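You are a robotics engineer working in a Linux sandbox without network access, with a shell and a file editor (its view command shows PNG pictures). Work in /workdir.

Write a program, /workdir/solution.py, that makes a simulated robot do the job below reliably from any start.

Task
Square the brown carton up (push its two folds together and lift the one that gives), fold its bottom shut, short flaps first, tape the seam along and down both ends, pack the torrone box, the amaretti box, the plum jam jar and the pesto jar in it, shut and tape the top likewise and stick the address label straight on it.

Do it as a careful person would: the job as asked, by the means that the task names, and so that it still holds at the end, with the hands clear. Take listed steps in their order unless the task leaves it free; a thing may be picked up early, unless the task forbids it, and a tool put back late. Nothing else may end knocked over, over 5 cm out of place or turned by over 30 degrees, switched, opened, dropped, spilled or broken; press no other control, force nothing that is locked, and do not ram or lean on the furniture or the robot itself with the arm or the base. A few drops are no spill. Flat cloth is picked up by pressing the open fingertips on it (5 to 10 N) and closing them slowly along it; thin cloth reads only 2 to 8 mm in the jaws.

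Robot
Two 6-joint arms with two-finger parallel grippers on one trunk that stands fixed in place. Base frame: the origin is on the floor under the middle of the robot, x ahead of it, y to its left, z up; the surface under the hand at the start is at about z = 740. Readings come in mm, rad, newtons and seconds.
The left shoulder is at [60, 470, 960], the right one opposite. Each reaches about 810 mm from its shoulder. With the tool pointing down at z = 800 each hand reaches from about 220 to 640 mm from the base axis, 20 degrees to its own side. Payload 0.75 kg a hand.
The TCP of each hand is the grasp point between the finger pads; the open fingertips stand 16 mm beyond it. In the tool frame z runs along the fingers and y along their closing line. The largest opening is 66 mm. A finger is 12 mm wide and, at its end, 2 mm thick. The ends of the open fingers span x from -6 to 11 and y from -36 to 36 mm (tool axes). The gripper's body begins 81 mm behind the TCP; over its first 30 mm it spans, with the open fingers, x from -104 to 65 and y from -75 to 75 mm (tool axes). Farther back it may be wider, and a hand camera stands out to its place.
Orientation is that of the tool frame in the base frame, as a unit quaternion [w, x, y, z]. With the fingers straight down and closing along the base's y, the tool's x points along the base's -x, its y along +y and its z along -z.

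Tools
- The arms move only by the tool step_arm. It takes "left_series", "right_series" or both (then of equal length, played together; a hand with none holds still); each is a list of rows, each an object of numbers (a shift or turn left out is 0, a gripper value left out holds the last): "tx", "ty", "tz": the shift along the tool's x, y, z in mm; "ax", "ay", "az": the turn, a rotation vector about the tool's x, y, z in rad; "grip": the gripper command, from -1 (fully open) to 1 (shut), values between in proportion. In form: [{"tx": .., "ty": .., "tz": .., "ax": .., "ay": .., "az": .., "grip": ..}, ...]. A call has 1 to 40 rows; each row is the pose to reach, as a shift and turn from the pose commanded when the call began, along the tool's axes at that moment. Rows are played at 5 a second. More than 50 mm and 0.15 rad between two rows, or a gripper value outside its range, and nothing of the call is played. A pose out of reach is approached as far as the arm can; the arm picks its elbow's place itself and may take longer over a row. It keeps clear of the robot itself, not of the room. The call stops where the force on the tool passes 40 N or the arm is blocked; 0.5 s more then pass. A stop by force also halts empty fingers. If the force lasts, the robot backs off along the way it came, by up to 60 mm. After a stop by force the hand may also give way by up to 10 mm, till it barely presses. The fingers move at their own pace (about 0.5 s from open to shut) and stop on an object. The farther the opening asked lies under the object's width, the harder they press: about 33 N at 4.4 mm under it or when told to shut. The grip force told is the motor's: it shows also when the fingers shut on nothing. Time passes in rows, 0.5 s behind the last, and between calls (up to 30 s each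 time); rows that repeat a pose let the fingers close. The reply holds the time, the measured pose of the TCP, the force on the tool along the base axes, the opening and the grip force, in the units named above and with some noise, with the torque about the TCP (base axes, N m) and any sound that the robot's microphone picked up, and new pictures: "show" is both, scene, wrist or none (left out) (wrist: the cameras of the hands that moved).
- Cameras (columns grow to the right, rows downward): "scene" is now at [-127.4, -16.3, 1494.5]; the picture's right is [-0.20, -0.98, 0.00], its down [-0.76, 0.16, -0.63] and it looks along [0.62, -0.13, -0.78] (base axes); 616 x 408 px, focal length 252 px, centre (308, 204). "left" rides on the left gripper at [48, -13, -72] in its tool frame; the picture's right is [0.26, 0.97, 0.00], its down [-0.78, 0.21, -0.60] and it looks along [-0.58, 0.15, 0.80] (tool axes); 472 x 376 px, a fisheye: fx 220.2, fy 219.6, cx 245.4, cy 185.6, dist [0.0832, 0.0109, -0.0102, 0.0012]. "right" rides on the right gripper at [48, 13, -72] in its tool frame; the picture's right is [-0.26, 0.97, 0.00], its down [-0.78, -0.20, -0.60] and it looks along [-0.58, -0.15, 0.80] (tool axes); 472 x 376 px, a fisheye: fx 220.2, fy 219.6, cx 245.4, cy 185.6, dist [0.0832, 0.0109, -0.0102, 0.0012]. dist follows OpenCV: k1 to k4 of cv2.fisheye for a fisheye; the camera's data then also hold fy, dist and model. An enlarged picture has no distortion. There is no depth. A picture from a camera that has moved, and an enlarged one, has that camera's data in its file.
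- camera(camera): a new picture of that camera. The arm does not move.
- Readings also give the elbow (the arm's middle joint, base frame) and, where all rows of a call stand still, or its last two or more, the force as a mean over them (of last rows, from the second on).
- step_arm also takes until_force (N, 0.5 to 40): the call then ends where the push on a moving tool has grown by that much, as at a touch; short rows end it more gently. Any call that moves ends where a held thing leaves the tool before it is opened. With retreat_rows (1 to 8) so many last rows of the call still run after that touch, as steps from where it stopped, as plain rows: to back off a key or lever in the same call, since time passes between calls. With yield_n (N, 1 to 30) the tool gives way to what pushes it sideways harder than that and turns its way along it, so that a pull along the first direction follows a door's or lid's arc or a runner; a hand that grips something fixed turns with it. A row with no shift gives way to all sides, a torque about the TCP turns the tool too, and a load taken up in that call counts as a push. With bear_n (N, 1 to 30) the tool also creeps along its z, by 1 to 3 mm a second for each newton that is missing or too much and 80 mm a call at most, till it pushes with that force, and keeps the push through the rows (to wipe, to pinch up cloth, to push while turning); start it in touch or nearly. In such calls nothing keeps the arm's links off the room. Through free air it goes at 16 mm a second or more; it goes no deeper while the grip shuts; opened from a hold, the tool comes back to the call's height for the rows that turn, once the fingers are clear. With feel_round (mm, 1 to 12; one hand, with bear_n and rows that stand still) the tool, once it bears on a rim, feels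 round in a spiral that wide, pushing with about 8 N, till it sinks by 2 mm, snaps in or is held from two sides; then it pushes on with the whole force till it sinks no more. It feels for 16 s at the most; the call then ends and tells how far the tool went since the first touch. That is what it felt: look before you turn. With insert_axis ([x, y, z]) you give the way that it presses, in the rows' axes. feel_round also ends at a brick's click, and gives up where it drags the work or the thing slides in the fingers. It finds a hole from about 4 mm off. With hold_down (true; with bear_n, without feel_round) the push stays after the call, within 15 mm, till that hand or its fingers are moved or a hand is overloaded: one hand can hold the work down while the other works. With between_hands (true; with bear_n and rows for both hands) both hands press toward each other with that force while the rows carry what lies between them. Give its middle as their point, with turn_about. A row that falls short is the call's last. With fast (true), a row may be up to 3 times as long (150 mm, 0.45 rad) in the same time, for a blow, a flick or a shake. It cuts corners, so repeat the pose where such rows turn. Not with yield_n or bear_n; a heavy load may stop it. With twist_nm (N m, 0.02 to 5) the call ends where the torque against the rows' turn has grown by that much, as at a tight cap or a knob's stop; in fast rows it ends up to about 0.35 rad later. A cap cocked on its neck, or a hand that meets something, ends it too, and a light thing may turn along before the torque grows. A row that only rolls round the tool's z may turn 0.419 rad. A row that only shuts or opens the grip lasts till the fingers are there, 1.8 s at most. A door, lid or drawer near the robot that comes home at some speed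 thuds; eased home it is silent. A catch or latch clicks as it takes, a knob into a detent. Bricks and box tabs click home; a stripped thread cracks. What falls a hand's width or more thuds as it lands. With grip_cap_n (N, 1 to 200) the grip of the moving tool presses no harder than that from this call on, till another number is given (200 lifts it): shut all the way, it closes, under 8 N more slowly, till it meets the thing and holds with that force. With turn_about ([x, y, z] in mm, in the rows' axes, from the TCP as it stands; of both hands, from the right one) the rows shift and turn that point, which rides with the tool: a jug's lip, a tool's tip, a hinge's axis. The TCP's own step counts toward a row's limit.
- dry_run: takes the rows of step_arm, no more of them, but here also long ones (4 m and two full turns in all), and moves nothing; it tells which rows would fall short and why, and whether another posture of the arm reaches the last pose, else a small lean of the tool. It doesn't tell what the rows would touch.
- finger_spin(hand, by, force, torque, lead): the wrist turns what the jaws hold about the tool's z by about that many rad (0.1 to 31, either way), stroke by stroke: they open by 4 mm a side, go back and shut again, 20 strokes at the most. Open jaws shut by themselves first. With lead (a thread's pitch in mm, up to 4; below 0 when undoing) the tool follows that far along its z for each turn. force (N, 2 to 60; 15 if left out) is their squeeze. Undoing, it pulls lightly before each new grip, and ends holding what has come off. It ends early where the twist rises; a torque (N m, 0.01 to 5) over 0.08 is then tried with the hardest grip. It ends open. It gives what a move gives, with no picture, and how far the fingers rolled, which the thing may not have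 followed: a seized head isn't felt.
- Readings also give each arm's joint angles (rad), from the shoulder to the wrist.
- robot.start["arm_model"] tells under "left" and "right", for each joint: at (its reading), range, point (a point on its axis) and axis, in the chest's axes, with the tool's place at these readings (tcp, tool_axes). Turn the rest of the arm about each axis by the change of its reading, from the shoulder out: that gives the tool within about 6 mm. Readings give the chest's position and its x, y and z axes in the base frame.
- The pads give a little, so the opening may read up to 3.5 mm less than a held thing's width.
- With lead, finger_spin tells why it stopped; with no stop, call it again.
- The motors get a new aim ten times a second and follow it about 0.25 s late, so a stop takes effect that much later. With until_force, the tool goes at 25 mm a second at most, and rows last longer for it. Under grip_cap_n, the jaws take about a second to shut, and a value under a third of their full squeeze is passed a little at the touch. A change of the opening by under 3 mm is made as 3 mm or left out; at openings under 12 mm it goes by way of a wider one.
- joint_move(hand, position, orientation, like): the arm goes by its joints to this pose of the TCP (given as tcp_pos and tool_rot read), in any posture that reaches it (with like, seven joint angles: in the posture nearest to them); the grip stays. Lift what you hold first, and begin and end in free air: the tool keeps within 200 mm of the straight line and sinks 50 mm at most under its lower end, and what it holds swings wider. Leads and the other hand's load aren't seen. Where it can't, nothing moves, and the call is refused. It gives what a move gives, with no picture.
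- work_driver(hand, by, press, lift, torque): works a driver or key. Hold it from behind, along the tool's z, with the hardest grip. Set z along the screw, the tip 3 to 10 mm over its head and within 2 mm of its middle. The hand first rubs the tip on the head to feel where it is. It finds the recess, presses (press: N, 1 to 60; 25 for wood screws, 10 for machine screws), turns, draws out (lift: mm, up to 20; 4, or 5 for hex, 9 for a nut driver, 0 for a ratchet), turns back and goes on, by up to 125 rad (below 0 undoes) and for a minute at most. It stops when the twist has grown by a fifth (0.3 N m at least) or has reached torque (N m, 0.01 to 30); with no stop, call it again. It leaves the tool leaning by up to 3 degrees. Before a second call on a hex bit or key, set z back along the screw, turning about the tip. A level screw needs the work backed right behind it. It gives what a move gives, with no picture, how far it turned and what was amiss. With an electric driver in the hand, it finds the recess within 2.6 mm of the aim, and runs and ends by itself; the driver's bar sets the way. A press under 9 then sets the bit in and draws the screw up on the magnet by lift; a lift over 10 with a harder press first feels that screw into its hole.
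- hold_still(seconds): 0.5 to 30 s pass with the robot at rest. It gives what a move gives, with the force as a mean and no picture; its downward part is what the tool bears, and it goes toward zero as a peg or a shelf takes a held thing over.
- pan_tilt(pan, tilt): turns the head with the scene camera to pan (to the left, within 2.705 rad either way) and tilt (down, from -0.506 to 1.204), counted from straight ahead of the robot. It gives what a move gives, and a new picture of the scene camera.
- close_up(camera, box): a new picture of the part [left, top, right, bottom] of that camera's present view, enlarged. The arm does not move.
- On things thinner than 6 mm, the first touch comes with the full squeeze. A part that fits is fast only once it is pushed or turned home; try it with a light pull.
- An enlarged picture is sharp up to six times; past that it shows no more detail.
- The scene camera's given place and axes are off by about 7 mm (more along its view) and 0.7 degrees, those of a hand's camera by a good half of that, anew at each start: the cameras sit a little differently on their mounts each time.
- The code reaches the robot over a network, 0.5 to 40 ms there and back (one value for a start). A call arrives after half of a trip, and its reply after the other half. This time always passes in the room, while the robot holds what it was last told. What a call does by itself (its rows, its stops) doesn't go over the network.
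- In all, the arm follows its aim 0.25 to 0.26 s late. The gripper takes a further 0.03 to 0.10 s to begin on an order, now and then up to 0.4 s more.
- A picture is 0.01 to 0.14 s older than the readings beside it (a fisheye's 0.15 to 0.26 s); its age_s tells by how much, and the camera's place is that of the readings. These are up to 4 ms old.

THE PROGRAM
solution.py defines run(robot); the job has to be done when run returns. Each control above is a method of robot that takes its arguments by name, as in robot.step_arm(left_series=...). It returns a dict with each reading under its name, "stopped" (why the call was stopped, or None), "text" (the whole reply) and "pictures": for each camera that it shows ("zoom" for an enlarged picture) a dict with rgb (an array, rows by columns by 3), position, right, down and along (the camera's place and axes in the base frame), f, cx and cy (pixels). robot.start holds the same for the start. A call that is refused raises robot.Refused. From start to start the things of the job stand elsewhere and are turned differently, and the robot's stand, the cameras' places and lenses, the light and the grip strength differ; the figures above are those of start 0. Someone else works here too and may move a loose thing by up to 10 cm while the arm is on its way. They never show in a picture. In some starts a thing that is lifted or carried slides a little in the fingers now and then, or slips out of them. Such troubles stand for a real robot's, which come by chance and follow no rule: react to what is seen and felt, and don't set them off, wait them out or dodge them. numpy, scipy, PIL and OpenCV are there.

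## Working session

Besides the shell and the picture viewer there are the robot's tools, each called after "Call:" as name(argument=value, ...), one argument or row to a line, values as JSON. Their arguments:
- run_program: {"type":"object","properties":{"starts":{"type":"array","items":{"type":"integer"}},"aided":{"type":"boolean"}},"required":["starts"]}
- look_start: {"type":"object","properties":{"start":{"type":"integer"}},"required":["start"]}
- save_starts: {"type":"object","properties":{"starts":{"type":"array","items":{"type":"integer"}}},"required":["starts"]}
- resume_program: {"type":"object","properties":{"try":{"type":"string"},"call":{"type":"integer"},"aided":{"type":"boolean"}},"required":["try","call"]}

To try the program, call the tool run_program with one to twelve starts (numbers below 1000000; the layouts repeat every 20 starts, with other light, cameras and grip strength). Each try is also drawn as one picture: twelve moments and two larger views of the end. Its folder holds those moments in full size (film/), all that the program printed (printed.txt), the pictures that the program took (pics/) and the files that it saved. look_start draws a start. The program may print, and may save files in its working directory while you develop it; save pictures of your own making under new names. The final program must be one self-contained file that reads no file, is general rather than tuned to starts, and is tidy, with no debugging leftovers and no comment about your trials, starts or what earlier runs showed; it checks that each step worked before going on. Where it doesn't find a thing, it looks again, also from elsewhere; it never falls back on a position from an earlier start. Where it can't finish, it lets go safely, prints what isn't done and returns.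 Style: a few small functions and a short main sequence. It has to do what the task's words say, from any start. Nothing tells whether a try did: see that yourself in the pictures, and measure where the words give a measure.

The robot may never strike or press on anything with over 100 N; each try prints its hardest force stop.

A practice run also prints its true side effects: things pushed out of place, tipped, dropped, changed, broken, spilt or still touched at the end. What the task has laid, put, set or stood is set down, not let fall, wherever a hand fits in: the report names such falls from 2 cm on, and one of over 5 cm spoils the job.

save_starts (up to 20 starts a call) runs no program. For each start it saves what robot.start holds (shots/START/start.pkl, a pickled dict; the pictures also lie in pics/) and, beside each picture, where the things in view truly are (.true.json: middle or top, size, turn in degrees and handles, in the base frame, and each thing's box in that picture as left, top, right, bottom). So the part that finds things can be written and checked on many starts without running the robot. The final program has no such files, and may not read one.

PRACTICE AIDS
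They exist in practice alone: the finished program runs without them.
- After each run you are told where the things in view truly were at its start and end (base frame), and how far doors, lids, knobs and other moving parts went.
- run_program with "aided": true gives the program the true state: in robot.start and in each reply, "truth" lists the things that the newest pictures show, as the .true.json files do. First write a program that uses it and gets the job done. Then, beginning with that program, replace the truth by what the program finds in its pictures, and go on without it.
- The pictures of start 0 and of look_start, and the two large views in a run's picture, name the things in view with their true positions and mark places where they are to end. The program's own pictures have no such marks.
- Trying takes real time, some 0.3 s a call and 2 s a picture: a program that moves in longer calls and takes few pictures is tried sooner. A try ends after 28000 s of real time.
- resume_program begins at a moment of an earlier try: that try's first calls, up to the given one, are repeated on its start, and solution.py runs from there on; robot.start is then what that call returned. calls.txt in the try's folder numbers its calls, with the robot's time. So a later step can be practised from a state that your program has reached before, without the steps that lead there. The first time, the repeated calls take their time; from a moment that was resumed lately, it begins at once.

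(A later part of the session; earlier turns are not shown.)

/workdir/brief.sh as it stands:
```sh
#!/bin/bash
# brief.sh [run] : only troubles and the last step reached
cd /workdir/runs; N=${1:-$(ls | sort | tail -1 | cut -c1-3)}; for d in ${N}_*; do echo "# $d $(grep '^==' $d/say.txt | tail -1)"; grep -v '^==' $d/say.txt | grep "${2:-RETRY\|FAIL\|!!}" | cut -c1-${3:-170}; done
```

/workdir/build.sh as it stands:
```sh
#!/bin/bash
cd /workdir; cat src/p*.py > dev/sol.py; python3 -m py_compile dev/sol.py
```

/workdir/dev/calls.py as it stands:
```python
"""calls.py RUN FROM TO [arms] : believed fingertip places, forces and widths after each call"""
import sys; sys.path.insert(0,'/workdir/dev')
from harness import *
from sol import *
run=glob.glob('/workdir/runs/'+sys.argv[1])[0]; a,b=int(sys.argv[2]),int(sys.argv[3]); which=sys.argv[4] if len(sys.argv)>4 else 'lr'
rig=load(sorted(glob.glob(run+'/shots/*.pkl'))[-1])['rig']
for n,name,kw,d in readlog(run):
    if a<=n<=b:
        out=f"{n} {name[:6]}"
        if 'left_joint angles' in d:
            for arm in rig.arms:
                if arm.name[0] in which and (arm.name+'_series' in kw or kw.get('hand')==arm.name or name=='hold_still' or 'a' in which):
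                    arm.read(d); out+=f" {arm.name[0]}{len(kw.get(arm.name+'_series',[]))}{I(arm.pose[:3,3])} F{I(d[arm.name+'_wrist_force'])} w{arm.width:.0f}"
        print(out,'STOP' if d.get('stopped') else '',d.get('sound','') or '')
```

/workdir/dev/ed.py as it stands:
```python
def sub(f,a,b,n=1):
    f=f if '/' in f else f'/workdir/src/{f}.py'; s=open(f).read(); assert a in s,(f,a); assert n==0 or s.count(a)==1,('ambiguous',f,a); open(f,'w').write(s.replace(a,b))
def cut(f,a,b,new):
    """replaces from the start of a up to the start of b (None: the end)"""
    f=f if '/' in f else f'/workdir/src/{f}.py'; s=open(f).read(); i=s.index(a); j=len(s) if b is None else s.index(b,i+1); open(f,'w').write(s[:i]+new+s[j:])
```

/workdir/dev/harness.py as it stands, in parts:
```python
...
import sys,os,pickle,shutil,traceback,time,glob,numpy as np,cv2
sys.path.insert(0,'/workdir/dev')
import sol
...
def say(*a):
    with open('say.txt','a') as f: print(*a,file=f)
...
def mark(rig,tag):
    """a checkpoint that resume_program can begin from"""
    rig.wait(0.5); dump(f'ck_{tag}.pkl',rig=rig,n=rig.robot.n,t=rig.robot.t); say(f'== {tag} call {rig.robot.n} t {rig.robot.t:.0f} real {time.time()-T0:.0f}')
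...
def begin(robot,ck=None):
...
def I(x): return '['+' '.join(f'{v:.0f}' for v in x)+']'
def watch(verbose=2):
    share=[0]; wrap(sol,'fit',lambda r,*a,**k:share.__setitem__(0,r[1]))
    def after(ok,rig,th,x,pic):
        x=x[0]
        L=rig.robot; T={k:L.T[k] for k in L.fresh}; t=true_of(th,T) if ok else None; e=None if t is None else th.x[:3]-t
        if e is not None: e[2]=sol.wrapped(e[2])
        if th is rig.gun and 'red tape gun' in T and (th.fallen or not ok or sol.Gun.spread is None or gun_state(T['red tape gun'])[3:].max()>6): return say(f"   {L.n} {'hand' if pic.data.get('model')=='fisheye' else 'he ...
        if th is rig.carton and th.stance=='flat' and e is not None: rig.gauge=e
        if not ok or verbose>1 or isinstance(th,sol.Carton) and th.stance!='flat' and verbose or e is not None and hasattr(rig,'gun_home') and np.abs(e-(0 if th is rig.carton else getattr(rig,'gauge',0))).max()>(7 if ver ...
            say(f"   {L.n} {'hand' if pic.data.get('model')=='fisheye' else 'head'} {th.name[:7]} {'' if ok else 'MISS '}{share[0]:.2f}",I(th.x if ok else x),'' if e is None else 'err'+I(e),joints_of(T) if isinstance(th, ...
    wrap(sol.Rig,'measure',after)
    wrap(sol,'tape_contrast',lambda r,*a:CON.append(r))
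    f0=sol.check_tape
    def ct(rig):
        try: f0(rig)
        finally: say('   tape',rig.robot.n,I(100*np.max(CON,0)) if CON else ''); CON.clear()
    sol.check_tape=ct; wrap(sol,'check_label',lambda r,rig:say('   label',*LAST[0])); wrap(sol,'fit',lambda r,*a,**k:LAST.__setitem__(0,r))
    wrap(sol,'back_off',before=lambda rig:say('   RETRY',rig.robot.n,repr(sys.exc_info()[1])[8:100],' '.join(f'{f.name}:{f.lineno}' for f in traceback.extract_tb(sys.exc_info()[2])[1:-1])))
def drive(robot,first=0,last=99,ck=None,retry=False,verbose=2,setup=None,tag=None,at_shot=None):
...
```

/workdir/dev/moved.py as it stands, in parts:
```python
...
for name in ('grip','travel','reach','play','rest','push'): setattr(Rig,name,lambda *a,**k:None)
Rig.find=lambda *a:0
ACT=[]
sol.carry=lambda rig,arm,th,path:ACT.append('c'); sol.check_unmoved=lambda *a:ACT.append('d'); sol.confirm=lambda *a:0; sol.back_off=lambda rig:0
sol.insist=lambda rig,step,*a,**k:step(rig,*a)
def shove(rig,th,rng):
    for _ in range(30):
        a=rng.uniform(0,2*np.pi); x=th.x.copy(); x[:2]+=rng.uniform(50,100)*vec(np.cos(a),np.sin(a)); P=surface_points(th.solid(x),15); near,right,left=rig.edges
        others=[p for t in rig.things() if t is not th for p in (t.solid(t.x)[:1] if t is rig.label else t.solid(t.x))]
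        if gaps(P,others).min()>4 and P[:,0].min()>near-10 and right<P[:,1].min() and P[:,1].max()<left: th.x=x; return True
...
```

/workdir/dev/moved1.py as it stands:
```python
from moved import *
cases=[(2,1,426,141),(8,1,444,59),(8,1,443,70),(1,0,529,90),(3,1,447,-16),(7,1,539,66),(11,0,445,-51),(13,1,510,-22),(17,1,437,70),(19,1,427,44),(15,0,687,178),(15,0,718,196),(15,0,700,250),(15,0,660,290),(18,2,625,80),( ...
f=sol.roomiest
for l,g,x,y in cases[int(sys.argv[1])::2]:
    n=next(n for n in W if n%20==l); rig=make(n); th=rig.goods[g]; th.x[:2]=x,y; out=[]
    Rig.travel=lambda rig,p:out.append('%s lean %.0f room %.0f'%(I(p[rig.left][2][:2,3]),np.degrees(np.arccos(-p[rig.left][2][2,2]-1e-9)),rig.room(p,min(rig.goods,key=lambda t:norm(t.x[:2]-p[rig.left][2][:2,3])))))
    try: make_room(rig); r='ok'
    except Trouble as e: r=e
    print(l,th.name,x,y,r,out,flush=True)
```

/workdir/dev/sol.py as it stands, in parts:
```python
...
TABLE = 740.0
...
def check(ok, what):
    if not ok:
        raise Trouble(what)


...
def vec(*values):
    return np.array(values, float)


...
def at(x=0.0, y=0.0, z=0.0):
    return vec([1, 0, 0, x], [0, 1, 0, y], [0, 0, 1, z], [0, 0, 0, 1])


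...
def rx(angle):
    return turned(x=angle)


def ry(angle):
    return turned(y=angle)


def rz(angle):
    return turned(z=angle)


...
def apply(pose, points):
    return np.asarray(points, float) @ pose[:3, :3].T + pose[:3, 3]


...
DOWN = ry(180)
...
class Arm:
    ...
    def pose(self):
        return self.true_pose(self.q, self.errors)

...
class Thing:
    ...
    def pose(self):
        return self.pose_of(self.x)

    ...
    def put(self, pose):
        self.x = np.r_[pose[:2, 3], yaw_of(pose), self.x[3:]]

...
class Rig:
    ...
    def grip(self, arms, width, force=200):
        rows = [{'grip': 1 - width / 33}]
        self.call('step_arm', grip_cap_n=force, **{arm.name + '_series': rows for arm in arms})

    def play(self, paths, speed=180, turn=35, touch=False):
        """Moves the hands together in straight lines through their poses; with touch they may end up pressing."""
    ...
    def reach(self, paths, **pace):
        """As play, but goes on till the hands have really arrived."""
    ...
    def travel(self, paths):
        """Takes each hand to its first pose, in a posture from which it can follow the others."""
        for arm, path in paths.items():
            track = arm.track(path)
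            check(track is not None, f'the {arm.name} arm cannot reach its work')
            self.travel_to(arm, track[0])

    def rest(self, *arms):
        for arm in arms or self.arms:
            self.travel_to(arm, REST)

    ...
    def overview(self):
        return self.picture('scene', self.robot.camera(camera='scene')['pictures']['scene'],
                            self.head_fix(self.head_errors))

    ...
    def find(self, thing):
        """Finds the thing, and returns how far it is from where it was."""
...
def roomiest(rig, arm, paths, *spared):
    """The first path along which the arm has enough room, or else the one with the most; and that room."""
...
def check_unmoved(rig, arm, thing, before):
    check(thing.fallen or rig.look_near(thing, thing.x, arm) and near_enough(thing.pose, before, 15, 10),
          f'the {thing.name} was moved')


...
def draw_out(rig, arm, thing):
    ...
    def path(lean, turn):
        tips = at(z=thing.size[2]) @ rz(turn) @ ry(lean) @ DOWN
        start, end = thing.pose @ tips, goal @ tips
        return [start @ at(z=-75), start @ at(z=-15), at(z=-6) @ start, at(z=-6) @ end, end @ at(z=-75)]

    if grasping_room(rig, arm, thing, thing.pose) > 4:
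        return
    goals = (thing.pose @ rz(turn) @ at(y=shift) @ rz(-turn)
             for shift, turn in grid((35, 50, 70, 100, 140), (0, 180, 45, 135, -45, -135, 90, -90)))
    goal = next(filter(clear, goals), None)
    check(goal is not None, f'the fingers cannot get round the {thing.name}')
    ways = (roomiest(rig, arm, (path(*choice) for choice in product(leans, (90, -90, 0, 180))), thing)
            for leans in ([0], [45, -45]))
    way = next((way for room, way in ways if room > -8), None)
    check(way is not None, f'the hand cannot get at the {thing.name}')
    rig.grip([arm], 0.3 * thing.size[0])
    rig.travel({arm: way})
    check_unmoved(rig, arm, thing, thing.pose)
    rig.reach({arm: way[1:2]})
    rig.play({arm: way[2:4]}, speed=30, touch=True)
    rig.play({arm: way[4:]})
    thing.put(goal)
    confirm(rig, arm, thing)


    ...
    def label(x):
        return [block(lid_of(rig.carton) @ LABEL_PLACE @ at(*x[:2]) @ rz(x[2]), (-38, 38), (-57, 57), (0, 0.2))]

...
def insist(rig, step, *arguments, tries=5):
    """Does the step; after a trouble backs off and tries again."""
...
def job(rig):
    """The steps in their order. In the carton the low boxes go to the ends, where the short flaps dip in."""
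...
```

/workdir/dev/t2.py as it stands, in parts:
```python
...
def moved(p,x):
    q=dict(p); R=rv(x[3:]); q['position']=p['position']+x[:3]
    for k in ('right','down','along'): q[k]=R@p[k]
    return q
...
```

```bash
cd /workdir; cat > dev/shove.py <<'E'
"""slides a box under the label's overhang, then makes room"""
import sys; sys.path.insert(0,'/workdir/dev')
from harness import *
from sol import *
def run(robot):
    rig=begin(robot); watch(1)
    try:
        for k,(name,step,*a) in list(enumerate(sol.job(rig)))[:2]: sol.insist(rig,step,*a); mark(rig,str(k))
        th=rig.goods[1]; arm=rig.left
        if rig.goods[0].x[0]<600:
            q=apply(inv(rig.label.pose),np.r_[th.x[:2],TABLE]); goal=at(*rig.label.pose[:3,:3]@vec(-72-q[0],0,0))@th.pose
            def path(lean,turn):
                tips=at(z=th.size[2])@rz(turn)@ry(lean)@DOWN; s,e=th.pose@tips,goal@tips
                return [s@at(z=-75),s@at(z=-15),at(z=-6)@s,at(z=-6)@e,e@at(z=-75)]
            room,way=roomiest(rig,arm,(path(*c) for c in product((45,-45),(90,-90,0,180))),th); say('  shove',I(th.x),'to',I(goal[:2,3]),f'room {room:.0f}')
            rig.grip([arm],.3*th.size[0]); rig.travel({arm:way}); rig.reach({arm:way[1:2]}); rig.play({arm:way[2:4]},speed=30,touch=True); rig.play({arm:way[4:]})
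            th.put(goal); rig.rest(); rig.find(th); say('  shoved',I(th.x)); mark(rig,'s')
        sol.insist(rig,make_room); mark(rig,'2')
    except Exception as e:
        say(f'FAIL {repr(e)[:90]} call {rig.robot.n} @'+' '.join(f'{f.name}:{f.lineno}' for f in traceback.extract_tb(e.__traceback__)[1:]))
    rig.overview()
E
./build.sh; printf "import sys; sys.path.insert(0,'/workdir/dev')\nfrom shove import run\n" > solution.py
```

```text
(no output)
```

Call:
run_program(
  starts=[255,208,217,219],
  aided=true,
)

```text
start 255: the program ran to its end; ended at 251 s after 250 calls; force stops 0; side effects: none; picture: runs/110_start255/film.png
truly, at the start (base frame, mm): torrone box middle [618.0, 194.0, 755.0], turned -11.0 degrees; brown carton inside top [374.0, -116.0, 823.0], turned -94.0 degrees; amaretti box middle [468.0, 130.0, 758.0], turned -84.0 degrees; plum jam jar middle [358.0, 101.0, 770.0], turned -87.0 degrees; pesto jar middle [365.0, 257.0, 770.0], turned -32.0 degrees; address label middle [592.0, 60.0, 815.0], turned -103.0 degrees; brown carton left bottom flap middle [334.0, -78.0, 748.0], turned to 0.0 degrees (shut 90.0, open 0.0); brown carton front bottom flap middle [328.0, -112.0, 742.0], turned to 0.0 degrees (shut 90.0, open 0.0); brown carton back bottom flap middle [316.0, -272.0, 751.0], turned to 0.0 degrees (shut 90.0, open 0.0); brown carton left wall middle [426.0, -84.0, 748.0], turned to 2.0 degrees (shut 90.0, open 0.0); brown carton back wall middle [412.0, -279.0, 751.0], turned to 178.0 degrees (shut 90.0, open 0.0); brown carton left top flap middle [519.0, -91.0, 748.0], turned to 0.0 degrees (shut 90.0, open 0.0); brown carton front top flap middle [520.0, -126.0, 742.0], turned to 0.0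 degrees (shut 90.0, open 0.0); label feeder middle [617.0, 55.0, 777.0], turned -103.0 degrees; brown carton back top flap middle [508.0, -286.0, 751.0], turned to 0.0 degrees (shut 90.0, open 0.0)
truly, at the end (base frame, mm): brown carton middle [424.0, -119.0, 742.0], turned -94.0 degrees; torrone box middle [437.0, 447.0, 755.0], turned -1.0 degrees; brown carton inside top [374.0, -116.0, 823.0], turned -94.0 degrees; amaretti box middle [584.0, 447.0, 758.0], turned 0.0 degrees; plum jam jar middle [584.0, 359.0, 770.0], turned -86.0 degrees; pesto jar middle [491.0, 357.0, 770.0], turned -38.0 degrees; address label middle [592.0, 60.0, 815.0], turned -103.0 degrees; red tape gun middle [462.0, -613.0, 769.0], turned 15.0 degrees; label feeder middle [617.0, 55.0, 777.0], turned -103.0 degrees; brown carton right bottom flap middle [317.0, -307.0, 745.0], turned to -0.0 degrees (shut 90.0, open 0.0); brown carton back wall middle [412.0, -279.0, 751.0], turned to 178.0 degrees (shut 90.0, open 0.0); brown carton back bottom flap middle [316.0, -272.0, 751.0], turned to 0.0 degrees (shut 90.0, open 0.0); brown carton back top flap middle [508.0, -286.0, 751.0], turned to 0.0 degrees (shut 90.0, open 0.0)
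truly, parts that move: brown carton left bottom flap turns from 90 (shut) to 0 (open) degrees: 0 at the start, 0 to 0 on the way, 0 at the end; brown carton front bottom flap turns from 90 (shut) to 0 (open) degrees: 0 at the start, 0 to 0 on the way, 0 at the end; brown carton back bottom flap turns from 90 (shut) to 0 (open) degrees: 0 at the start, 0 to 0 on the way, 0 at the end; brown carton left wall turns from 90 (shut) to 0 (open) degrees: 2 at the start, 2 to 2 on the way, 2 at the end; brown carton back wall turns from 90 (shut) to 0 (open) degrees: 178 at the start, 178 to 178 on the way, 178 at the end; brown carton left top flap turns from 90 (shut) to 0 (open) degrees: 0 at the start, 0 to 0 on the way, 0 at the end; brown carton front top flap turns from 90 (shut) to 0 (open) degrees: 0 at the start, 0 to 0 on the way, 0 at the end; brown carton back top flap turns from 90 (shut) to 0 (open) degrees: 0 at the start, 0 to 0 on the way, 0 at the end

start 208: the program ran to its end; ended at 251 s after 248 calls; force stops 0; side effects: none; picture: runs/110_start208/film.png
truly, at the start (base frame, mm): brown carton middle [345.0, -170.0, 742.0], turned -90.0 degrees; torrone box middle [272.0, 0.0, 755.0], turned -12.0 degrees; brown carton inside top [295.0, -170.0, 823.0], turned -90.0 degrees; amaretti box middle [393.0, 40.0, 758.0], turned -89.0 degrees; plum jam jar middle [376.0, 163.0, 770.0], turned -15.0 degrees; pesto jar middle [238.0, 108.0, 770.0], turned -164.0 degrees; address label middle [505.0, 40.0, 815.0], turned -90.0 degrees; brown carton left wall middle [345.0, -135.0, 748.0], turned to 2.0 degrees (shut 90.0, open 0.0); brown carton left top flap middle [437.0, -135.0, 748.0], turned to 0.0 degrees (shut 90.0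, open 0.0); brown carton front top flap middle [441.0, -170.0, 742.0], turned to 0.0 degrees (shut 90.0, open 0.0); brown carton back wall middle [345.0, -330.0, 751.0], turned to 178.0 degrees (shut 90.0, open 0.0); brown carton left bottom flap middle [253.0, -135.0, 748.0], turned to 0.0 degrees (shut 90.0, open 0.0); brown carton front bottom flap middle [249.0, -170.0, 742.0], turned to 0.0 degrees (shut 90.0, open 0.0); brown carton back top flap middle [441.0, -330.0, 751.0], turned to 0.0 degrees (shut 90.0, open 0.0); label feeder middle [531.0, 40.0, 777.0], turned -90.0 degrees; brown carton back bottom flap middle [249.0, -330.0, 751.0], turned to 0.0 degrees (shut 90.0, open 0.0)
truly, at the end (base frame, mm): brown carton middle [345.0, -170.0, 742.0], turned -90.0 degrees; torrone box middle [576.0, 405.0, 755.0], turned 0.0 degrees; brown carton inside top [295.0, -170.0, 823.0], turned -90.0 degrees; amaretti box middle [399.0, 391.0, 758.0], turned 0.0 degrees; plum jam jar middle [488.0, 317.0, 770.0], turned -16.0 degrees; pesto jar middle [575.0, 317.0, 770.0], turned -163.0 degrees; address label middle [505.0, 40.0, 815.0], turned -90.0 degrees; red tape gun middle [431.0, -652.0, 769.0], turned 16.0 degrees; brown carton right top flap middle [437.0, -365.0, 745.0], turned to -0.0 degrees (shut 90.0, open 0.0); brown carton right wall middle [345.0, -365.0, 745.0], turned to 2.0 degrees (shut 90.0, open 0.0); brown carton back top flap middle [441.0, -330.0, 751.0], turned to 0.0 degrees (shut 90.0, open 0.0); brown carton right bottom flap middle [252.0, -365.0, 745.0], turned to -0.0 degrees (shut 90.0, open 0.0); brown carton back wall middle [345.0, -330.0, 751.0], turned to 178.0 degrees (shut 90.0, open 0.0); label feeder middle [531.0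, 40.0, 777.0], turned -90.0 degrees; brown carton back bottom flap middle [249.0, -330.0, 751.0], turned to 0.0 degrees (shut 90.0, open 0.0)
truly, parts that move: brown carton left wall turns from 90 (shut) to 0 (open) degrees: 2 at the start, 2 to 2 on the way, 2 at the end; brown carton left top flap turns from 90 (shut) to 0 (open) degrees: 0 at the start, 0 to 0 on the way, 0 at the end; brown carton front top flap turns from 90 (shut) to 0 (open) degrees: 0 at the start, 0 to 0 on the way, 0 at the end; brown carton back wall turns from 90 (shut) to 0 (open) degrees: 178 at the start, 178 to 178 on the way, 178 at the end; brown carton left bottom flap turns from 90 (shut) to 0 (open) degrees: 0 at the start, 0 to 0 on the way, 0 at the end; brown carton front bottom flap turns from 90 (shut) to 0 (open) degrees: 0 at the start, 0 to 0 on the way, 0 at the end; brown carton back top flap turns from 90 (shut) to 0 (open) degrees: 0 at the start, 0 to 0 on the way, 0 at the end; brown carton back bottom flap turns from 90 (shut) to 0 (open) degrees: 0 at the start, 0 to 0 on the way, 0 at the end

start 217: the program ran to its end; ended at 250 s after 246 calls; force stops 0; side effects: none; picture: runs/110_start217/film.png
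truly, at the start (base frame, mm): brown carton middle [345.0, -170.0, 742.0], turned -90.0 degrees; torrone box middle [310.0, 45.0, 755.0], turned -89.0 degrees; brown carton inside top [295.0, -170.0, 823.0], turned -90.0 degrees; amaretti box middle [393.0, 40.0, 758.0], turned -89.0 degrees; plum jam jar middle [223.0, 106.0, 770.0], turned 140.0 degrees; pesto jar middle [308.0, 180.0, 770.0], turned 1.0 degrees; address label middle [505.0, 40.0, 815.0], turned -90.0 degrees; brown carton back top flap middle [441.0, -330.0, 751.0], turned to 0.0 degrees (shut 90.0, open 0.0); brown carton back wall middle [345.0, -330.0, 751.0], turned to 178.0 degrees (shut 90.0, open 0.0); brown carton front top flap middle [441.0, -170.0, 742.0], turned to 0.0 degrees (shut 90.0, open 0.0); brown carton left top flap middle [437.0, -135.0, 748.0], turned to 0.0 degrees (shut 90.0, open 0.0); label feeder middle [531.0, 40.0, 777.0], turned -90.0 degrees; brown carton left wall middle [345.0, -135.0, 748.0], turned to 2.0 degrees (shut 90.0, open 0.0); brown carton back bottom flap middle [249.0, -330.0, 751.0], turned to 0.0 degrees (shut 90.0, open 0.0); red tape gun middle [369.0, -546.0, 769.0], turned 10.0 degrees; brown carton front bottom flap middle [249.0, -170.0, 742.0], turned to 0.0 degrees (shut 90.0, open 0.0)
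truly, at the end (base frame, mm): brown carton middle [345.0, -170.0, 742.0], turned -90.0 degrees; torrone box middle [580.0, 401.0, 755.0], turned 0.0 degrees; brown carton inside top [295.0, -170.0, 823.0], turned -90.0 degrees; amaretti box middle [416.0, 400.0, 758.0], turned 0.0 degrees; plum jam jar middle [580.0, 310.0, 770.0], turned 139.0 degrees; pesto jar middle [491.0, 310.0, 770.0], turned 0.0 degrees; address label middle [505.0, 40.0, 815.0], turned -90.0 degrees; red tape gun middle [429.0, -636.0, 769.0], turned 15.0 degrees; brown carton right top flap middle [437.0, -365.0, 745.0], turned to -0.0 degrees (shut 90.0, open 0.0); brown carton right wall middle [345.0, -365.0, 745.0], turned to 2.0 degrees (shut 90.0, open 0.0); brown carton back top flap middle [441.0, -330.0, 751.0], turned to 0.0 degrees (shut 90.0, open 0.0); brown carton back wall middle [345.0, -330.0, 751.0], turned to 178.0 degrees (shut 90.0, open 0.0); label feeder middle [531.0, 40.0, 777.0], turned -90.0 degrees; brown carton back bottom flap middle [249.0, -330.0, 751.0], turned to 0.0 degrees (shut 90.0, open 0.0)
truly, parts that move: brown carton back top flap turns from 90 (shut) to 0 (open) degrees: 0 at the start, 0 to 0 on the way, 0 at the end; brown carton back wall turns from 90 (shut) to 0 (open) degrees: 178 at the start, 178 to 178 on the way, 178 at the end; brown carton front top flap turns from 90 (shut) to 0 (open) degrees: 0 at the start, 0 to 0 on the way, 0 at the end; brown carton left top flap turns from 90 (shut) to 0 (open) degrees: 0 at the start, 0 to 0 on the way, 0 at the end; brown carton left wall turns from 90 (shut) to 0 (open) degrees: 2 at the start, 2 to 2 on the way, 2 at the end; brown carton back bottom flap turns from 90 (shut) to 0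 (open) degrees: 0 at the start, 0 to 0 on the way, 0 at the end; brown carton front bottom flap turns from 90 (shut) to 0 (open) degrees: 0 at the start, 0 to 0 on the way, 0 at the end; brown carton left bottom flap turns from 90 (shut) to 0 (open) degrees: 0 at the start, 0 to 0 on the way, 0 at the end

start 219: the program ran to its end; ended at 258 s after 254 calls; force stops 0; side effects: none; picture: runs/110_start219/film.png
truly, at the start (base frame, mm): brown carton middle [386.0, -151.0, 742.0], turned -124.0 degrees; torrone box middle [296.0, 94.0, 755.0], turned -91.0 degrees; brown carton inside top [345.0, -124.0, 823.0], turned -124.0 degrees; amaretti box middle [393.0, 90.0, 758.0], turned -89.0 degrees; plum jam jar middle [262.0, 219.0, 770.0], turned -55.0 degrees; pesto jar middle [380.0, 220.0, 770.0], turned -88.0 degrees; address label middle [490.0, 82.0, 815.0], turned -77.0 degrees; brown carton left bottom flap middle [329.0, -71.0, 748.0], turned to 0.0 degrees (shut 90.0, open 0.0); brown carton front bottom flap middle [306.0, -98.0, 742.0], turned to 0.0 degrees (shut 90.0, open 0.0); brown carton left wall middle [405.0, -122.0, 748.0], turned to 2.0 degrees (shut 90.0, open 0.0); brown carton back bottom flap middle [217.0, -231.0, 751.0], turned to 0.0 degrees (shut 90.0, open 0.0); brown carton back wall middle [297.0, -284.0, 751.0], turned to 178.0 degrees (shut 90.0, open 0.0); brown carton left top flap middle [482.0, -174.0, 748.0], turned to 0.0 degrees (shut 90.0, open 0.0); brown carton front top flap middle [466.0, -205.0, 742.0], turned to 0.0 degrees (shut 90.0, open 0.0); label feeder middle [515.0, 88.0, 777.0], turned -77.0 degrees; brown carton back top flap middle [377.0, -338.0, 751.0], turned to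 0.0 degrees (shut 90.0, open 0.0)
truly, at the end (base frame, mm): brown carton middle [386.0, -151.0, 742.0], turned -124.0 degrees; torrone box middle [581.0, 454.0, 755.0], turned 0.0 degrees; brown carton inside top [345.0, -124.0, 823.0], turned -124.0 degrees; amaretti box middle [342.0, 441.0, 758.0], turned 0.0 degrees; plum jam jar middle [583.0, 377.0, 770.0], turned -56.0 degrees; pesto jar middle [460.0, 394.0, 770.0], turned -87.0 degrees; address label middle [490.0, 82.0, 815.0], turned -77.0 degrees; red tape gun middle [422.0, -604.0, 769.0], turned 14.0 degrees; brown carton right top flap middle [354.0, -365.0, 745.0], turned to -0.0 degrees (shut 90.0, open 0.0); brown carton back top flap middle [377.0, -338.0, 751.0], turned to 0.0 degrees (shut 90.0, open 0.0); brown carton right wall middle [277.0, -314.0, 745.0], turned to 2.0 degrees (shut 90.0, open 0.0); brown carton back wall middle [297.0, -284.0, 751.0], turned to 178.0 degrees (shut 90.0, open 0.0); label feeder middle [515.0, 88.0, 777.0], turned -77.0 degrees; brown carton front top flap middle [466.0, -205.0, 742.0], turned to 0.0 degrees (shut 90.0, open 0.0)
truly, parts that move: brown carton left bottom flap turns from 90 (shut) to 0 (open) degrees: 0 at the start, 0 to 0 on the way, 0 at the end; brown carton front bottom flap turns from 90 (shut) to 0 (open) degrees: 0 at the start, 0 to 0 on the way, 0 at the end; brown carton left wall turns from 90 (shut) to 0 (open) degrees: 2 at the start, 2 to 2 on the way, 2 at the end; brown carton back bottom flap turns from 90 (shut) to 0 (open) degrees: 0 at the start, 0 to 0 on the way, 0 at the end; brown carton back wall turns from 90 (shut) to 0 (open) degrees: 178 at the start, 178 to 178 on the way, 178 at the end; brown carton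 left top flap turns from 90 (shut) to 0 (open) degrees: 0 at the start, 0 to 0 on the way, 0 at the end; brown carton front top flap turns from 90 (shut) to 0 (open) degrees: 0 at the start, 0 to 0 on the way, 0 at the end; brown carton back top flap turns from 90 (shut) to 0 (open) degrees: 0 at the start, 0 to 0 on the way, 0 at the end
```

```bash
cd /workdir; ./brief.sh 110 "RETRY\|FAIL\|!!\|MISS\|shove\|amaretti\|torrone" 130
```

```text
# 110_start208 == 2 call 247 t 251 real 426
  shove [395 37 -89] to [436 37] room 12
  shoved [395 37 -90]
# 110_start217 == 2 call 245 t 250 real 428
  shove [392 41 -89] to [433 41] room 12
  shoved [392 41 -89]
# 110_start219 == 2 call 253 t 258 real 440
  shove [396 98 -89] to [417 103] room 17
  shoved [396 97 -89]
   145 head torrone 0.98 [299 101 -91] err[3 7 -0] 
   149 hand torrone 1.00 [298 100 -91] err[2 6 -0] 
   152 hand torrone 1.00 [298 100 -91] err[2 6 -0] 
   168 hand torrone 1.00 [579 463 0] err[-2 9 0] 
# 110_start255 == 2 call 249 t 251 real 428
   216 hand pesto j MISS 0.00 [387 191 0 0]  
   RETRY 216 'the pesto jar was moved') set_aside:1838 move_to:1764 carry:1717 take:1695 check_unmoved:1685
   223 head pesto j MISS 0.00 [387 191 0 0]  
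```

```bash
cd /workdir; grep "^==" runs/110_start208/say.txt runs/110_start217/say.txt; n=$(grep "== 1 " runs/110_start208/say.txt | awk '{print $4}'); python3 dev/calls.py 110_start208 $n $((n+9)) l;  n=$(grep "== 1 " runs/110_start217/say.txt | awk '{print $4}'); python3 dev/calls.py 110_start217 $n $((n+9)) l; grep -n "def haul" -A48 dev/sol.py
```

```text
runs/110_start208/say.txt:== 0 call 91 t 101 real 164
runs/110_start208/say.txt:== 1 call 108 t 106 real 181
runs/110_start208/say.txt:== s call 118 t 118 real 200
runs/110_start208/say.txt:== 2 call 247 t 251 real 426
runs/110_start217/say.txt:== 0 call 90 t 98 real 162
runs/110_start217/say.txt:== 1 call 107 t 103 real 178
runs/110_start217/say.txt:== s call 117 t 116 real 197
runs/110_start217/say.txt:== 2 call 245 t 250 real 428
108 hold_s l0[397 465 1025] F[0 -1 -0] w66  
109 step_a l1[396 465 1026] F[-1 -0 -1] w33  
110 joint_ l0[340 35 829] F[-2 7 2] w33  
111 step_a l2[386 39 786] F[-2 7 2] w33  
112 step_a l1[386 36 785] F[-1 4 0] w33  
113 step_a l1[384 36 786] F[3 -6 -4] w33  
114 step_a l11[435 33 777] F[-5 6 5] w33  
115 step_a l3[383 34 830] F[3 -7 -3] w33  
116 joint_ l0[399 464 1025] F[7 -0 2] w33  
117 close_  
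107 hold_s l0[390 474 1026] F[1 -1 0] w66  
108 step_a l1[389 474 1026] F[-1 -1 -0] w33  
109 joint_ l0[338 39 828] F[-3 6 2] w33  
110 step_a l2[383 43 787] F[-2 6 2] w33  
111 step_a l1[383 40 786] F[-2 6 3] w33  
112 step_a l1[381 39 786] F[3 -6 -4] w33  
113 step_a l11[435 36 778] F[-4 6 8] w33  
114 step_a l3[378 39 828] F[3 -6 -3] w33  
115 joint_ l0[393 473 1025] F[7 -1 2] w33  
116 close_  
1322:def haul(rig, hand_at, goal):
1323-    """Slides the carton to the goal with hands that press on it."""
1324-    way = [blend(rig.carton.pose, goal, share) for share in span(0, 1, 0.25)]
1325-    rig.play(rig.both(lambda side: [hand_at(place, side) for place in way]), speed=70, turn=20, touch=True)
1326-    rig.carton.put(goal)
1327-
1328-
1329-def near_enough(pose, goal, shift=12, turn=4):
1330-    return np.all(norm(difference(pose, goal), axis=1) < (shift, turn))
1331-
1332-
1333-def at_fold(pose, side, y, z, lean=None):
1334-    """A hand with the edges of its fingertips at this point of the lying carton, leaning away from it."""
1335-    return pose @ at(-5, y, z) @ rx(lean or (-30 if side > 0 else 35)) @ SIDEWAYS @ at(-5 * side)
1336-
1337-
1338-def on_flat(place, side, z=0.0):
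1339-    """A hand that presses on the flat carton near one of its folds."""
1340-    return at(*apply(place, (0, 165 * side - 80, z + 7.5 - side))) @ rz(15) @ rx(-35 * side) @ rz(-90 * side) @ DOWN
1341-
1342-
1343-def slide_flat(rig):
1344-    """Slides the flat carton to where there is room to open it."""
1345-    carton, goal = rig.carton, rig.opening_place
1346-    rig.grip(rig.arms, 0)
1347-    for _ in range(4):
1348-        rig.find(carton)
1349-        if near_enough(carton.pose, goal):
1350-            return
1351-        rig.travel(rig.both(lambda side: [on_flat(place, side, z)
1352-                                          for place, z in ((carton.pose, 60), (carton.pose, 0), (goal, 0))]))
1353-        if rig.find(carton) < 15:
1354-            rig.reach(rig.both(lambda side: [on_flat(carton.pose, side, 16)]))
1355-            rig.play(rig.both(lambda side: [on_flat(carton.pose, side)]), speed=30, touch=True)
1356-            haul(rig, on_flat, goal)
1357-            lag = at(*np.mean([(arm.aim - arm.pose)[:2, 3] for arm in rig.arms], 0))
1358-            rig.play({arm: [lag @ arm.aim] for arm in rig.arms}, speed=50, touch=True)
1359-            rig.play({arm: [at(z=5) @ arm.pose, at(y=70 * arm.side, z=60) @ arm.pose] for arm in rig.arms})
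1360-    raise Trouble('the flat carton does not slide into place')
1361-
1362-
1363-def pop_open(rig):
1364-    """Pushes the two folds together and lifts the right one till the walls stand upright."""
1365-    carton, left, right = rig.carton, rig.left, rig.right
1366-
1367-    def arc(angle, radius=156):
1368-        return at_fold(pose, -1, -111 - radius * np.cos(np.radians(angle)), 3.5 + radius * np.sin(np.radians(angle)))
1369-
1370-    def beside(z):
```

```bash
cd /workdir/dev; python3 - <<'E'
from ed import *
sub('p8',"tips = at(z=thing.size[2]) @ rz(turn) @ ry(lean) @ DOWN","tips = at(z=thing.size[2]) @ rz(turn) @ rx(lean) @ DOWN")
cut('p8','''    ways = (roomiest(rig, arm, (path(*choice)''','''    rig.travel({arm: way})
    check_unmoved(rig, arm, thing, thing.pose)''','''    for leans, width in (([0], 0.3 * thing.size[0]), ([40, -40], 0)):
        rig.grip([arm], width)
        room, way = roomiest(rig, arm, (path(*choice) for choice in product(leans, (90, -90, 0, 180))), thing)
        if room > -8:
            break
    check(room > -8, f'the hand cannot get at the {thing.name}')
''')
sub('/workdir/dev/shove.py','@ry(lean)@','@rx(lean)@')
sub('/workdir/dev/shove.py','(45,-45)','(40,-40)')
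sub('/workdir/dev/shove.py','rig.grip([arm],.3*th.size[0]); ','')
sub('/workdir/dev/shove.py','            room,way=','            rig.grip([arm],0); room,way=')
sub('/workdir/dev/moved.py',"Rig.find=lambda *a:0","Rig.find=lambda *a:0\nRig.grip=lambda rig,arms,w,f=0:[setattr(a,'width',w) for a in arms]")
sub('/workdir/dev/moved.py',"sol.carry=lambda rig,arm,th,path:ACT.append('c')","sol.carry=lambda rig,arm,th,path:setattr(arm,'width',min(66,th.thickness+10))")
E
cd ..; ./build.sh; grep -n "def draw_out" -A36 dev/sol.py; cd dev; (python3 moved1.py 0 > /tmp/m0 2>&1 & python3 moved1.py 1 > /tmp/m1 2>&1; wait); cat /tmp/m0 /tmp/m1
```

```text
1783:def draw_out(rig, arm, thing):
1784-    """Where the fingers cannot get round a thing, slides it clear with the fingertips on its top."""
1785-    def clear(goal):
1786-        x = np.r_[goal[:2, 3], thing.x[2:]]
1787-        passing = (surface_points(thing.solid(on_way)) for on_way in np.linspace(thing.x, x, 5)[1:])
1788-        return (stands_clear(rig, thing, x, corners(TRUNK), 3) and grasping_room(rig, arm, thing, goal) > 14
1789-                and all(gaps(points, rig.solids(thing)).min() > -2 for points in passing))
1790-
1791-    def path(lean, turn):
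1792-        tips = at(z=thing.size[2]) @ rz(turn) @ rx(lean) @ DOWN
1793-        start, end = thing.pose @ tips, goal @ tips
1794-        return [start @ at(z=-75), start @ at(z=-15), at(z=-6) @ start, at(z=-6) @ end, end @ at(z=-75)]
1795-
1796-    if grasping_room(rig, arm, thing, thing.pose) > 4:
1797-        return
1798-    goals = (thing.pose @ rz(turn) @ at(y=shift) @ rz(-turn)
1799-             for shift, turn in grid((35, 50, 70, 100, 140), (0, 180, 45, 135, -45, -135, 90, -90)))
1800-    goal = next(filter(clear, goals), None)
1801-    check(goal is not None, f'the fingers cannot get round the {thing.name}')
1802-    for leans, width in (([0], 0.3 * thing.size[0]), ([40, -40], 0)):
1803-        rig.grip([arm], width)
1804-        room, way = roomiest(rig, arm, (path(*choice) for choice in product(leans, (90, -90, 0, 180))), thing)
1805-        if room > -8:
1806-            break
1807-    check(room > -8, f'the hand cannot get at the {thing.name}')
1808-    rig.travel({arm: way})
1809-    check_unmoved(rig, arm, thing, thing.pose)
1810-    rig.reach({arm: way[1:2]})
1811-    rig.play({arm: way[2:4]}, speed=30, touch=True)
1812-    rig.play({arm: way[4:]})
1813-    thing.put(goal)
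1814-    confirm(rig, arm, thing)
1815-
1816-
1817-def set_aside(rig, thing, busy):
1818-    """Stands one of the goods where it is clear of the work and easy to take up, unless it stands so already."""
1819-    arm = rig.left
2 amaretti box 426 141 ok ['[426 141] lean 40 room 7']
8 amaretti box 443 70 ok ['[443 70] lean 40 room 6']
3 amaretti box 447 -16 ok ['[447 -16] lean 40 room 14']
11 torrone box 445 -51 ok ['[445 -51] lean 40 room 14']
17 amaretti box 437 70 ok ['[437 70] lean 40 room 7']
15 torrone box 687 178 ok ['[687 178] lean 40 room 12']
15 torrone box 700 250 ok ['[700 250] lean 40 room 14']
18 plum jam jar 625 80 ok ['[526 229] lean 0 room 1', '[625 80] lean 40 room 12']
12 amaretti box 590 170 ok []
8 amaretti box 444 59 ok ['[444 59] lean 40 room 6']
1 torrone box 529 90 ok ['[529 90] lean 40 room 21']
7 amaretti box 539 66 ok ['[539 66] lean 40 room 7']
13 amaretti box 510 -22 ok ['[510 -22] lean 40 room 8']
19 amaretti box 427 44 ok ['[427 44] lean 40 room 4']
15 torrone box 718 196 ok ['[718 196] lean 40 room 3']
15 torrone box 660 290 ok []
18 amaretti box 626 250 the fingers cannot get round the amaretti box []
```

```bash
cd /workdir/dev; python3 - <<'E'
from ed import *
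f='/workdir/dev/shove.py'
sub(f,"        if rig.goods[0].x[0]<600:\n","        if True:\n")
sub(f,"            def path(lean,turn):","            if rig.goods[0].x[0]>600: th=rig.goods[0]; goal=at(80,-10)@th.pose\n            def path(lean,turn):")
E
cd ..; ./build.sh; cat solution.py
```

```text
import sys; sys.path.insert(0,'/workdir/dev')
from shove import run
```

Call:
run_program(
  starts=[215,208,219],
  aided=true,
)

```text
start 215: the program ran to its end; ended at 915 s after 728 calls; force stops 0; side effects: none; picture: runs/111_start215/film.png
truly, at the start (base frame, mm): brown carton middle [424.0, -119.0, 742.0], turned -94.0 degrees; torrone box middle [618.0, 194.0, 755.0], turned -11.0 degrees; brown carton inside top [374.0, -116.0, 823.0], turned -94.0 degrees; amaretti box middle [468.0, 130.0, 758.0], turned -84.0 degrees; plum jam jar middle [358.0, 101.0, 770.0], turned -87.0 degrees; pesto jar middle [365.0, 257.0, 770.0], turned -32.0 degrees; address label middle [592.0, 60.0, 815.0], turned -103.0 degrees; brown carton left bottom flap middle [334.0, -78.0, 748.0], turned to 0.0 degrees (shut 90.0, open 0.0); brown carton front bottom flap middle [328.0, -112.0, 742.0], turned to 0.0 degrees (shut 90.0, open 0.0); brown carton left wall middle [426.0, -84.0, 748.0], turned to 2.0 degrees (shut 90.0, open 0.0); brown carton back bottom flap middle [316.0, -272.0, 751.0], turned to 0.0 degrees (shut 90.0, open 0.0); label feeder middle [617.0, 55.0, 777.0], turned -103.0 degrees; brown carton back wall middle [412.0, -279.0, 751.0], turned to 178.0 degrees (shut 90.0, open 0.0); brown carton left top flap middle [519.0, -91.0, 748.0], turned to 0.0 degrees (shut 90.0, open 0.0); brown carton front top flap middle [520.0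, -126.0, 742.0], turned to 0.0 degrees (shut 90.0, open 0.0)
truly, at the end (base frame, mm): brown carton middle [424.0, -119.0, 742.0], turned -94.0 degrees; torrone box middle [352.0, 442.0, 755.0], turned 1.0 degrees; brown carton inside top [374.0, -116.0, 823.0], turned -94.0 degrees; amaretti box middle [578.0, 443.0, 758.0], turned 0.0 degrees; plum jam jar middle [596.0, 352.0, 770.0], turned -74.0 degrees; pesto jar middle [474.0, 367.0, 770.0], turned -130.0 degrees; address label middle [592.0, 60.0, 815.0], turned -103.0 degrees; red tape gun middle [458.0, -621.0, 769.0], turned 15.0 degrees; brown carton right wall middle [410.0, -314.0, 745.0], turned to 2.0 degrees (shut 90.0, open 0.0); brown carton right bottom flap middle [317.0, -307.0, 745.0], turned to -0.0 degrees (shut 90.0, open 0.0); brown carton back wall middle [412.0, -279.0, 751.0], turned to 178.0 degrees (shut 90.0, open 0.0); label feeder middle [617.0, 54.0, 777.0], turned -103.0 degrees; brown carton back bottom flap middle [316.0, -272.0, 751.0], turned to 0.0 degrees (shut 90.0, open 0.0); brown carton back top flap middle [508.0, -286.0, 751.0], turned to 0.0 degrees (shut 90.0, open 0.0)
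truly, parts that move: brown carton left bottom flap turns from 90 (shut) to 0 (open) degrees: 0 at the start, 0 to 0 on the way, 0 at the end; brown carton front bottom flap turns from 90 (shut) to 0 (open) degrees: 0 at the start, 0 to 0 on the way, 0 at the end; brown carton left wall turns from 90 (shut) to 0 (open) degrees: 2 at the start, 2 to 2 on the way, 2 at the end; brown carton back bottom flap turns from 90 (shut) to 0 (open) degrees: 0 at the start, 0 to 0 on the way, 0 at the end; brown carton back wall turns from 90 (shut) to 0 (open) degrees: 178 at the start, 178 to 178 on the way, 178 at the end; brown carton left top flap turns from 90 (shut) to 0 (open) degrees: 0 at the start, 0 to 0 on the way, 0 at the end; brown carton front top flap turns from 90 (shut) to 0 (open) degrees: 0 at the start, 0 to 0 on the way, 0 at the end; brown carton back top flap turns from 90 (shut) to 0 (open) degrees: 0 at the start, 0 to 0 on the way, 0 at the end

start 208: the program ran to its end; ended at 274 s after 259 calls; force stops 0; side effects: none; picture: runs/111_start208/film.png
truly, at the start (base frame, mm): brown carton middle [345.0, -170.0, 742.0], turned -90.0 degrees; torrone box middle [272.0, 0.0, 755.0], turned -12.0 degrees; brown carton inside top [295.0, -170.0, 823.0], turned -90.0 degrees; amaretti box middle [393.0, 40.0, 758.0], turned -89.0 degrees; plum jam jar middle [376.0, 163.0, 770.0], turned -15.0 degrees; pesto jar middle [238.0, 108.0, 770.0], turned -164.0 degrees; address label middle [505.0, 40.0, 815.0], turned -90.0 degrees; brown carton left wall middle [345.0, -135.0, 748.0], turned to 2.0 degrees (shut 90.0, open 0.0); brown carton left top flap middle [437.0, -135.0, 748.0], turned to 0.0 degrees (shut 90.0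, open 0.0); brown carton front top flap middle [441.0, -170.0, 742.0], turned to 0.0 degrees (shut 90.0, open 0.0); brown carton back wall middle [345.0, -330.0, 751.0], turned to 178.0 degrees (shut 90.0, open 0.0); brown carton left bottom flap middle [253.0, -135.0, 748.0], turned to 0.0 degrees (shut 90.0, open 0.0); brown carton front bottom flap middle [249.0, -170.0, 742.0], turned to 0.0 degrees (shut 90.0, open 0.0); brown carton back top flap middle [441.0, -330.0, 751.0], turned to 0.0 degrees (shut 90.0, open 0.0); label feeder middle [531.0, 40.0, 777.0], turned -90.0 degrees; brown carton back bottom flap middle [249.0, -330.0, 751.0], turned to 0.0 degrees (shut 90.0, open 0.0)
truly, at the end (base frame, mm): brown carton middle [345.0, -170.0, 742.0], turned -90.0 degrees; torrone box middle [577.0, 405.0, 755.0], turned 0.0 degrees; brown carton inside top [295.0, -170.0, 823.0], turned -90.0 degrees; amaretti box middle [399.0, 391.0, 758.0], turned 0.0 degrees; plum jam jar middle [487.0, 315.0, 770.0], turned -15.0 degrees; pesto jar middle [575.0, 318.0, 770.0], turned -164.0 degrees; address label middle [505.0, 40.0, 815.0], turned -90.0 degrees; red tape gun middle [431.0, -633.0, 769.0], turned 16.0 degrees; brown carton back top flap middle [441.0, -330.0, 751.0], turned to 0.0 degrees (shut 90.0, open 0.0); brown carton back wall middle [345.0, -330.0, 751.0], turned to 178.0 degrees (shut 90.0, open 0.0); brown carton back bottom flap middle [249.0, -330.0, 751.0], turned to 0.0 degrees (shut 90.0, open 0.0); label feeder middle [531.0, 40.0, 777.0], turned -90.0 degrees; brown carton front top flap middle [441.0, -170.0, 742.0], turned to 0.0 degrees (shut 90.0, open 0.0); brown carton left top flap middle [437.0, -135.0, 748.0], turned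 to 0.0 degrees (shut 90.0, open 0.0); brown carton left wall middle [345.0, -135.0, 748.0], turned to 2.0 degrees (shut 90.0, open 0.0); brown carton front bottom flap middle [249.0, -170.0, 742.0], turned to 0.0 degrees (shut 90.0, open 0.0)
truly, parts that move: brown carton left wall turns from 90 (shut) to 0 (open) degrees: 2 at the start, 2 to 2 on the way, 2 at the end; brown carton left top flap turns from 90 (shut) to 0 (open) degrees: 0 at the start, 0 to 0 on the way, 0 at the end; brown carton front top flap turns from 90 (shut) to 0 (open) degrees: 0 at the start, 0 to 0 on the way, 0 at the end; brown carton back wall turns from 90 (shut) to 0 (open) degrees: 178 at the start, 178 to 178 on the way, 178 at the end; brown carton left bottom flap turns from 90 (shut) to 0 (open) degrees: 0 at the start, 0 to 0 on the way, 0 at the end; brown carton front bottom flap turns from 90 (shut) to 0 (open) degrees: 0 at the start, 0 to 0 on the way, 0 at the end; brown carton back top flap turns from 90 (shut) to 0 (open) degrees: 0 at the start, 0 to 0 on the way, 0 at the end; brown carton back bottom flap turns from 90 (shut) to 0 (open) degrees: 0 at the start, 0 to 0 on the way, 0 at the end

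start 219: the program ran to its end; ended at 262 s after 257 calls; force stops 0; side effects: none; picture: runs/111_start219/film.png
truly, at the start (base frame, mm): brown carton middle [386.0, -151.0, 742.0], turned -124.0 degrees; torrone box middle [296.0, 94.0, 755.0], turned -91.0 degrees; brown carton inside top [345.0, -124.0, 823.0], turned -124.0 degrees; amaretti box middle [393.0, 90.0, 758.0], turned -89.0 degrees; plum jam jar middle [262.0, 219.0, 770.0], turned -55.0 degrees; pesto jar middle [380.0, 220.0, 770.0], turned -88.0 degrees; address label middle [490.0, 82.0, 815.0], turned -77.0 degrees; brown carton left bottom flap middle [329.0, -71.0, 748.0], turned to 0.0 degrees (shut 90.0, open 0.0); brown carton front bottom flap middle [306.0, -98.0, 742.0], turned to 0.0 degrees (shut 90.0, open 0.0); brown carton left wall middle [405.0, -122.0, 748.0], turned to 2.0 degrees (shut 90.0, open 0.0); brown carton back bottom flap middle [217.0, -231.0, 751.0], turned to 0.0 degrees (shut 90.0, open 0.0); brown carton back wall middle [297.0, -284.0, 751.0], turned to 178.0 degrees (shut 90.0, open 0.0); brown carton left top flap middle [482.0, -174.0, 748.0], turned to 0.0 degrees (shut 90.0, open 0.0); brown carton front top flap middle [466.0, -205.0, 742.0], turned to 0.0 degrees (shut 90.0, open 0.0); label feeder middle [515.0, 88.0, 777.0], turned -77.0 degrees; brown carton back top flap middle [377.0, -338.0, 751.0], turned to 0.0 degrees (shut 90.0, open 0.0)
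truly, at the end (base frame, mm): brown carton middle [386.0, -151.0, 742.0], turned -124.0 degrees; torrone box middle [579.0, 452.0, 755.0], turned -1.0 degrees; brown carton inside top [345.0, -124.0, 823.0], turned -124.0 degrees; amaretti box middle [374.0, 440.0, 758.0], turned 0.0 degrees; plum jam jar middle [581.0, 363.0, 770.0], turned -54.0 degrees; pesto jar middle [477.0, 377.0, 770.0], turned -87.0 degrees; address label middle [490.0, 82.0, 815.0], turned -77.0 degrees; red tape gun middle [421.0, -603.0, 769.0], turned 14.0 degrees; brown carton right top flap middle [354.0, -365.0, 745.0], turned to -0.0 degrees (shut 90.0, open 0.0); brown carton back top flap middle [377.0, -338.0, 751.0], turned to 0.0 degrees (shut 90.0, open 0.0); brown carton right wall middle [277.0, -314.0, 745.0], turned to 2.0 degrees (shut 90.0, open 0.0); brown carton back wall middle [297.0, -284.0, 751.0], turned to 178.0 degrees (shut 90.0, open 0.0); label feeder middle [515.0, 88.0, 777.0], turned -77.0 degrees; brown carton front top flap middle [466.0, -205.0, 742.0], turned to 0.0 degrees (shut 90.0, open 0.0)
truly, parts that move: brown carton left bottom flap turns from 90 (shut) to 0 (open) degrees: 0 at the start, 0 to 0 on the way, 0 at the end; brown carton front bottom flap turns from 90 (shut) to 0 (open) degrees: 0 at the start, 0 to 0 on the way, 0 at the end; brown carton left wall turns from 90 (shut) to 0 (open) degrees: 2 at the start, 2 to 2 on the way, 2 at the end; brown carton back bottom flap turns from 90 (shut) to 0 (open) degrees: 0 at the start, 0 to 0 on the way, 0 at the end; brown carton back wall turns from 90 (shut) to 0 (open) degrees: 178 at the start, 178 to 178 on the way, 178 at the end; brown carton left top flap turns from 90 (shut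) to 0 (open) degrees: 0 at the start, 0 to 0 on the way, 0 at the end; brown carton front top flap turns from 90 (shut) to 0 (open) degrees: 0 at the start, 0 to 0 on the way, 0 at the end; brown carton back top flap turns from 90 (shut) to 0 (open) degrees: 0 at the start, 0 to 0 on the way, 0 at the end
```

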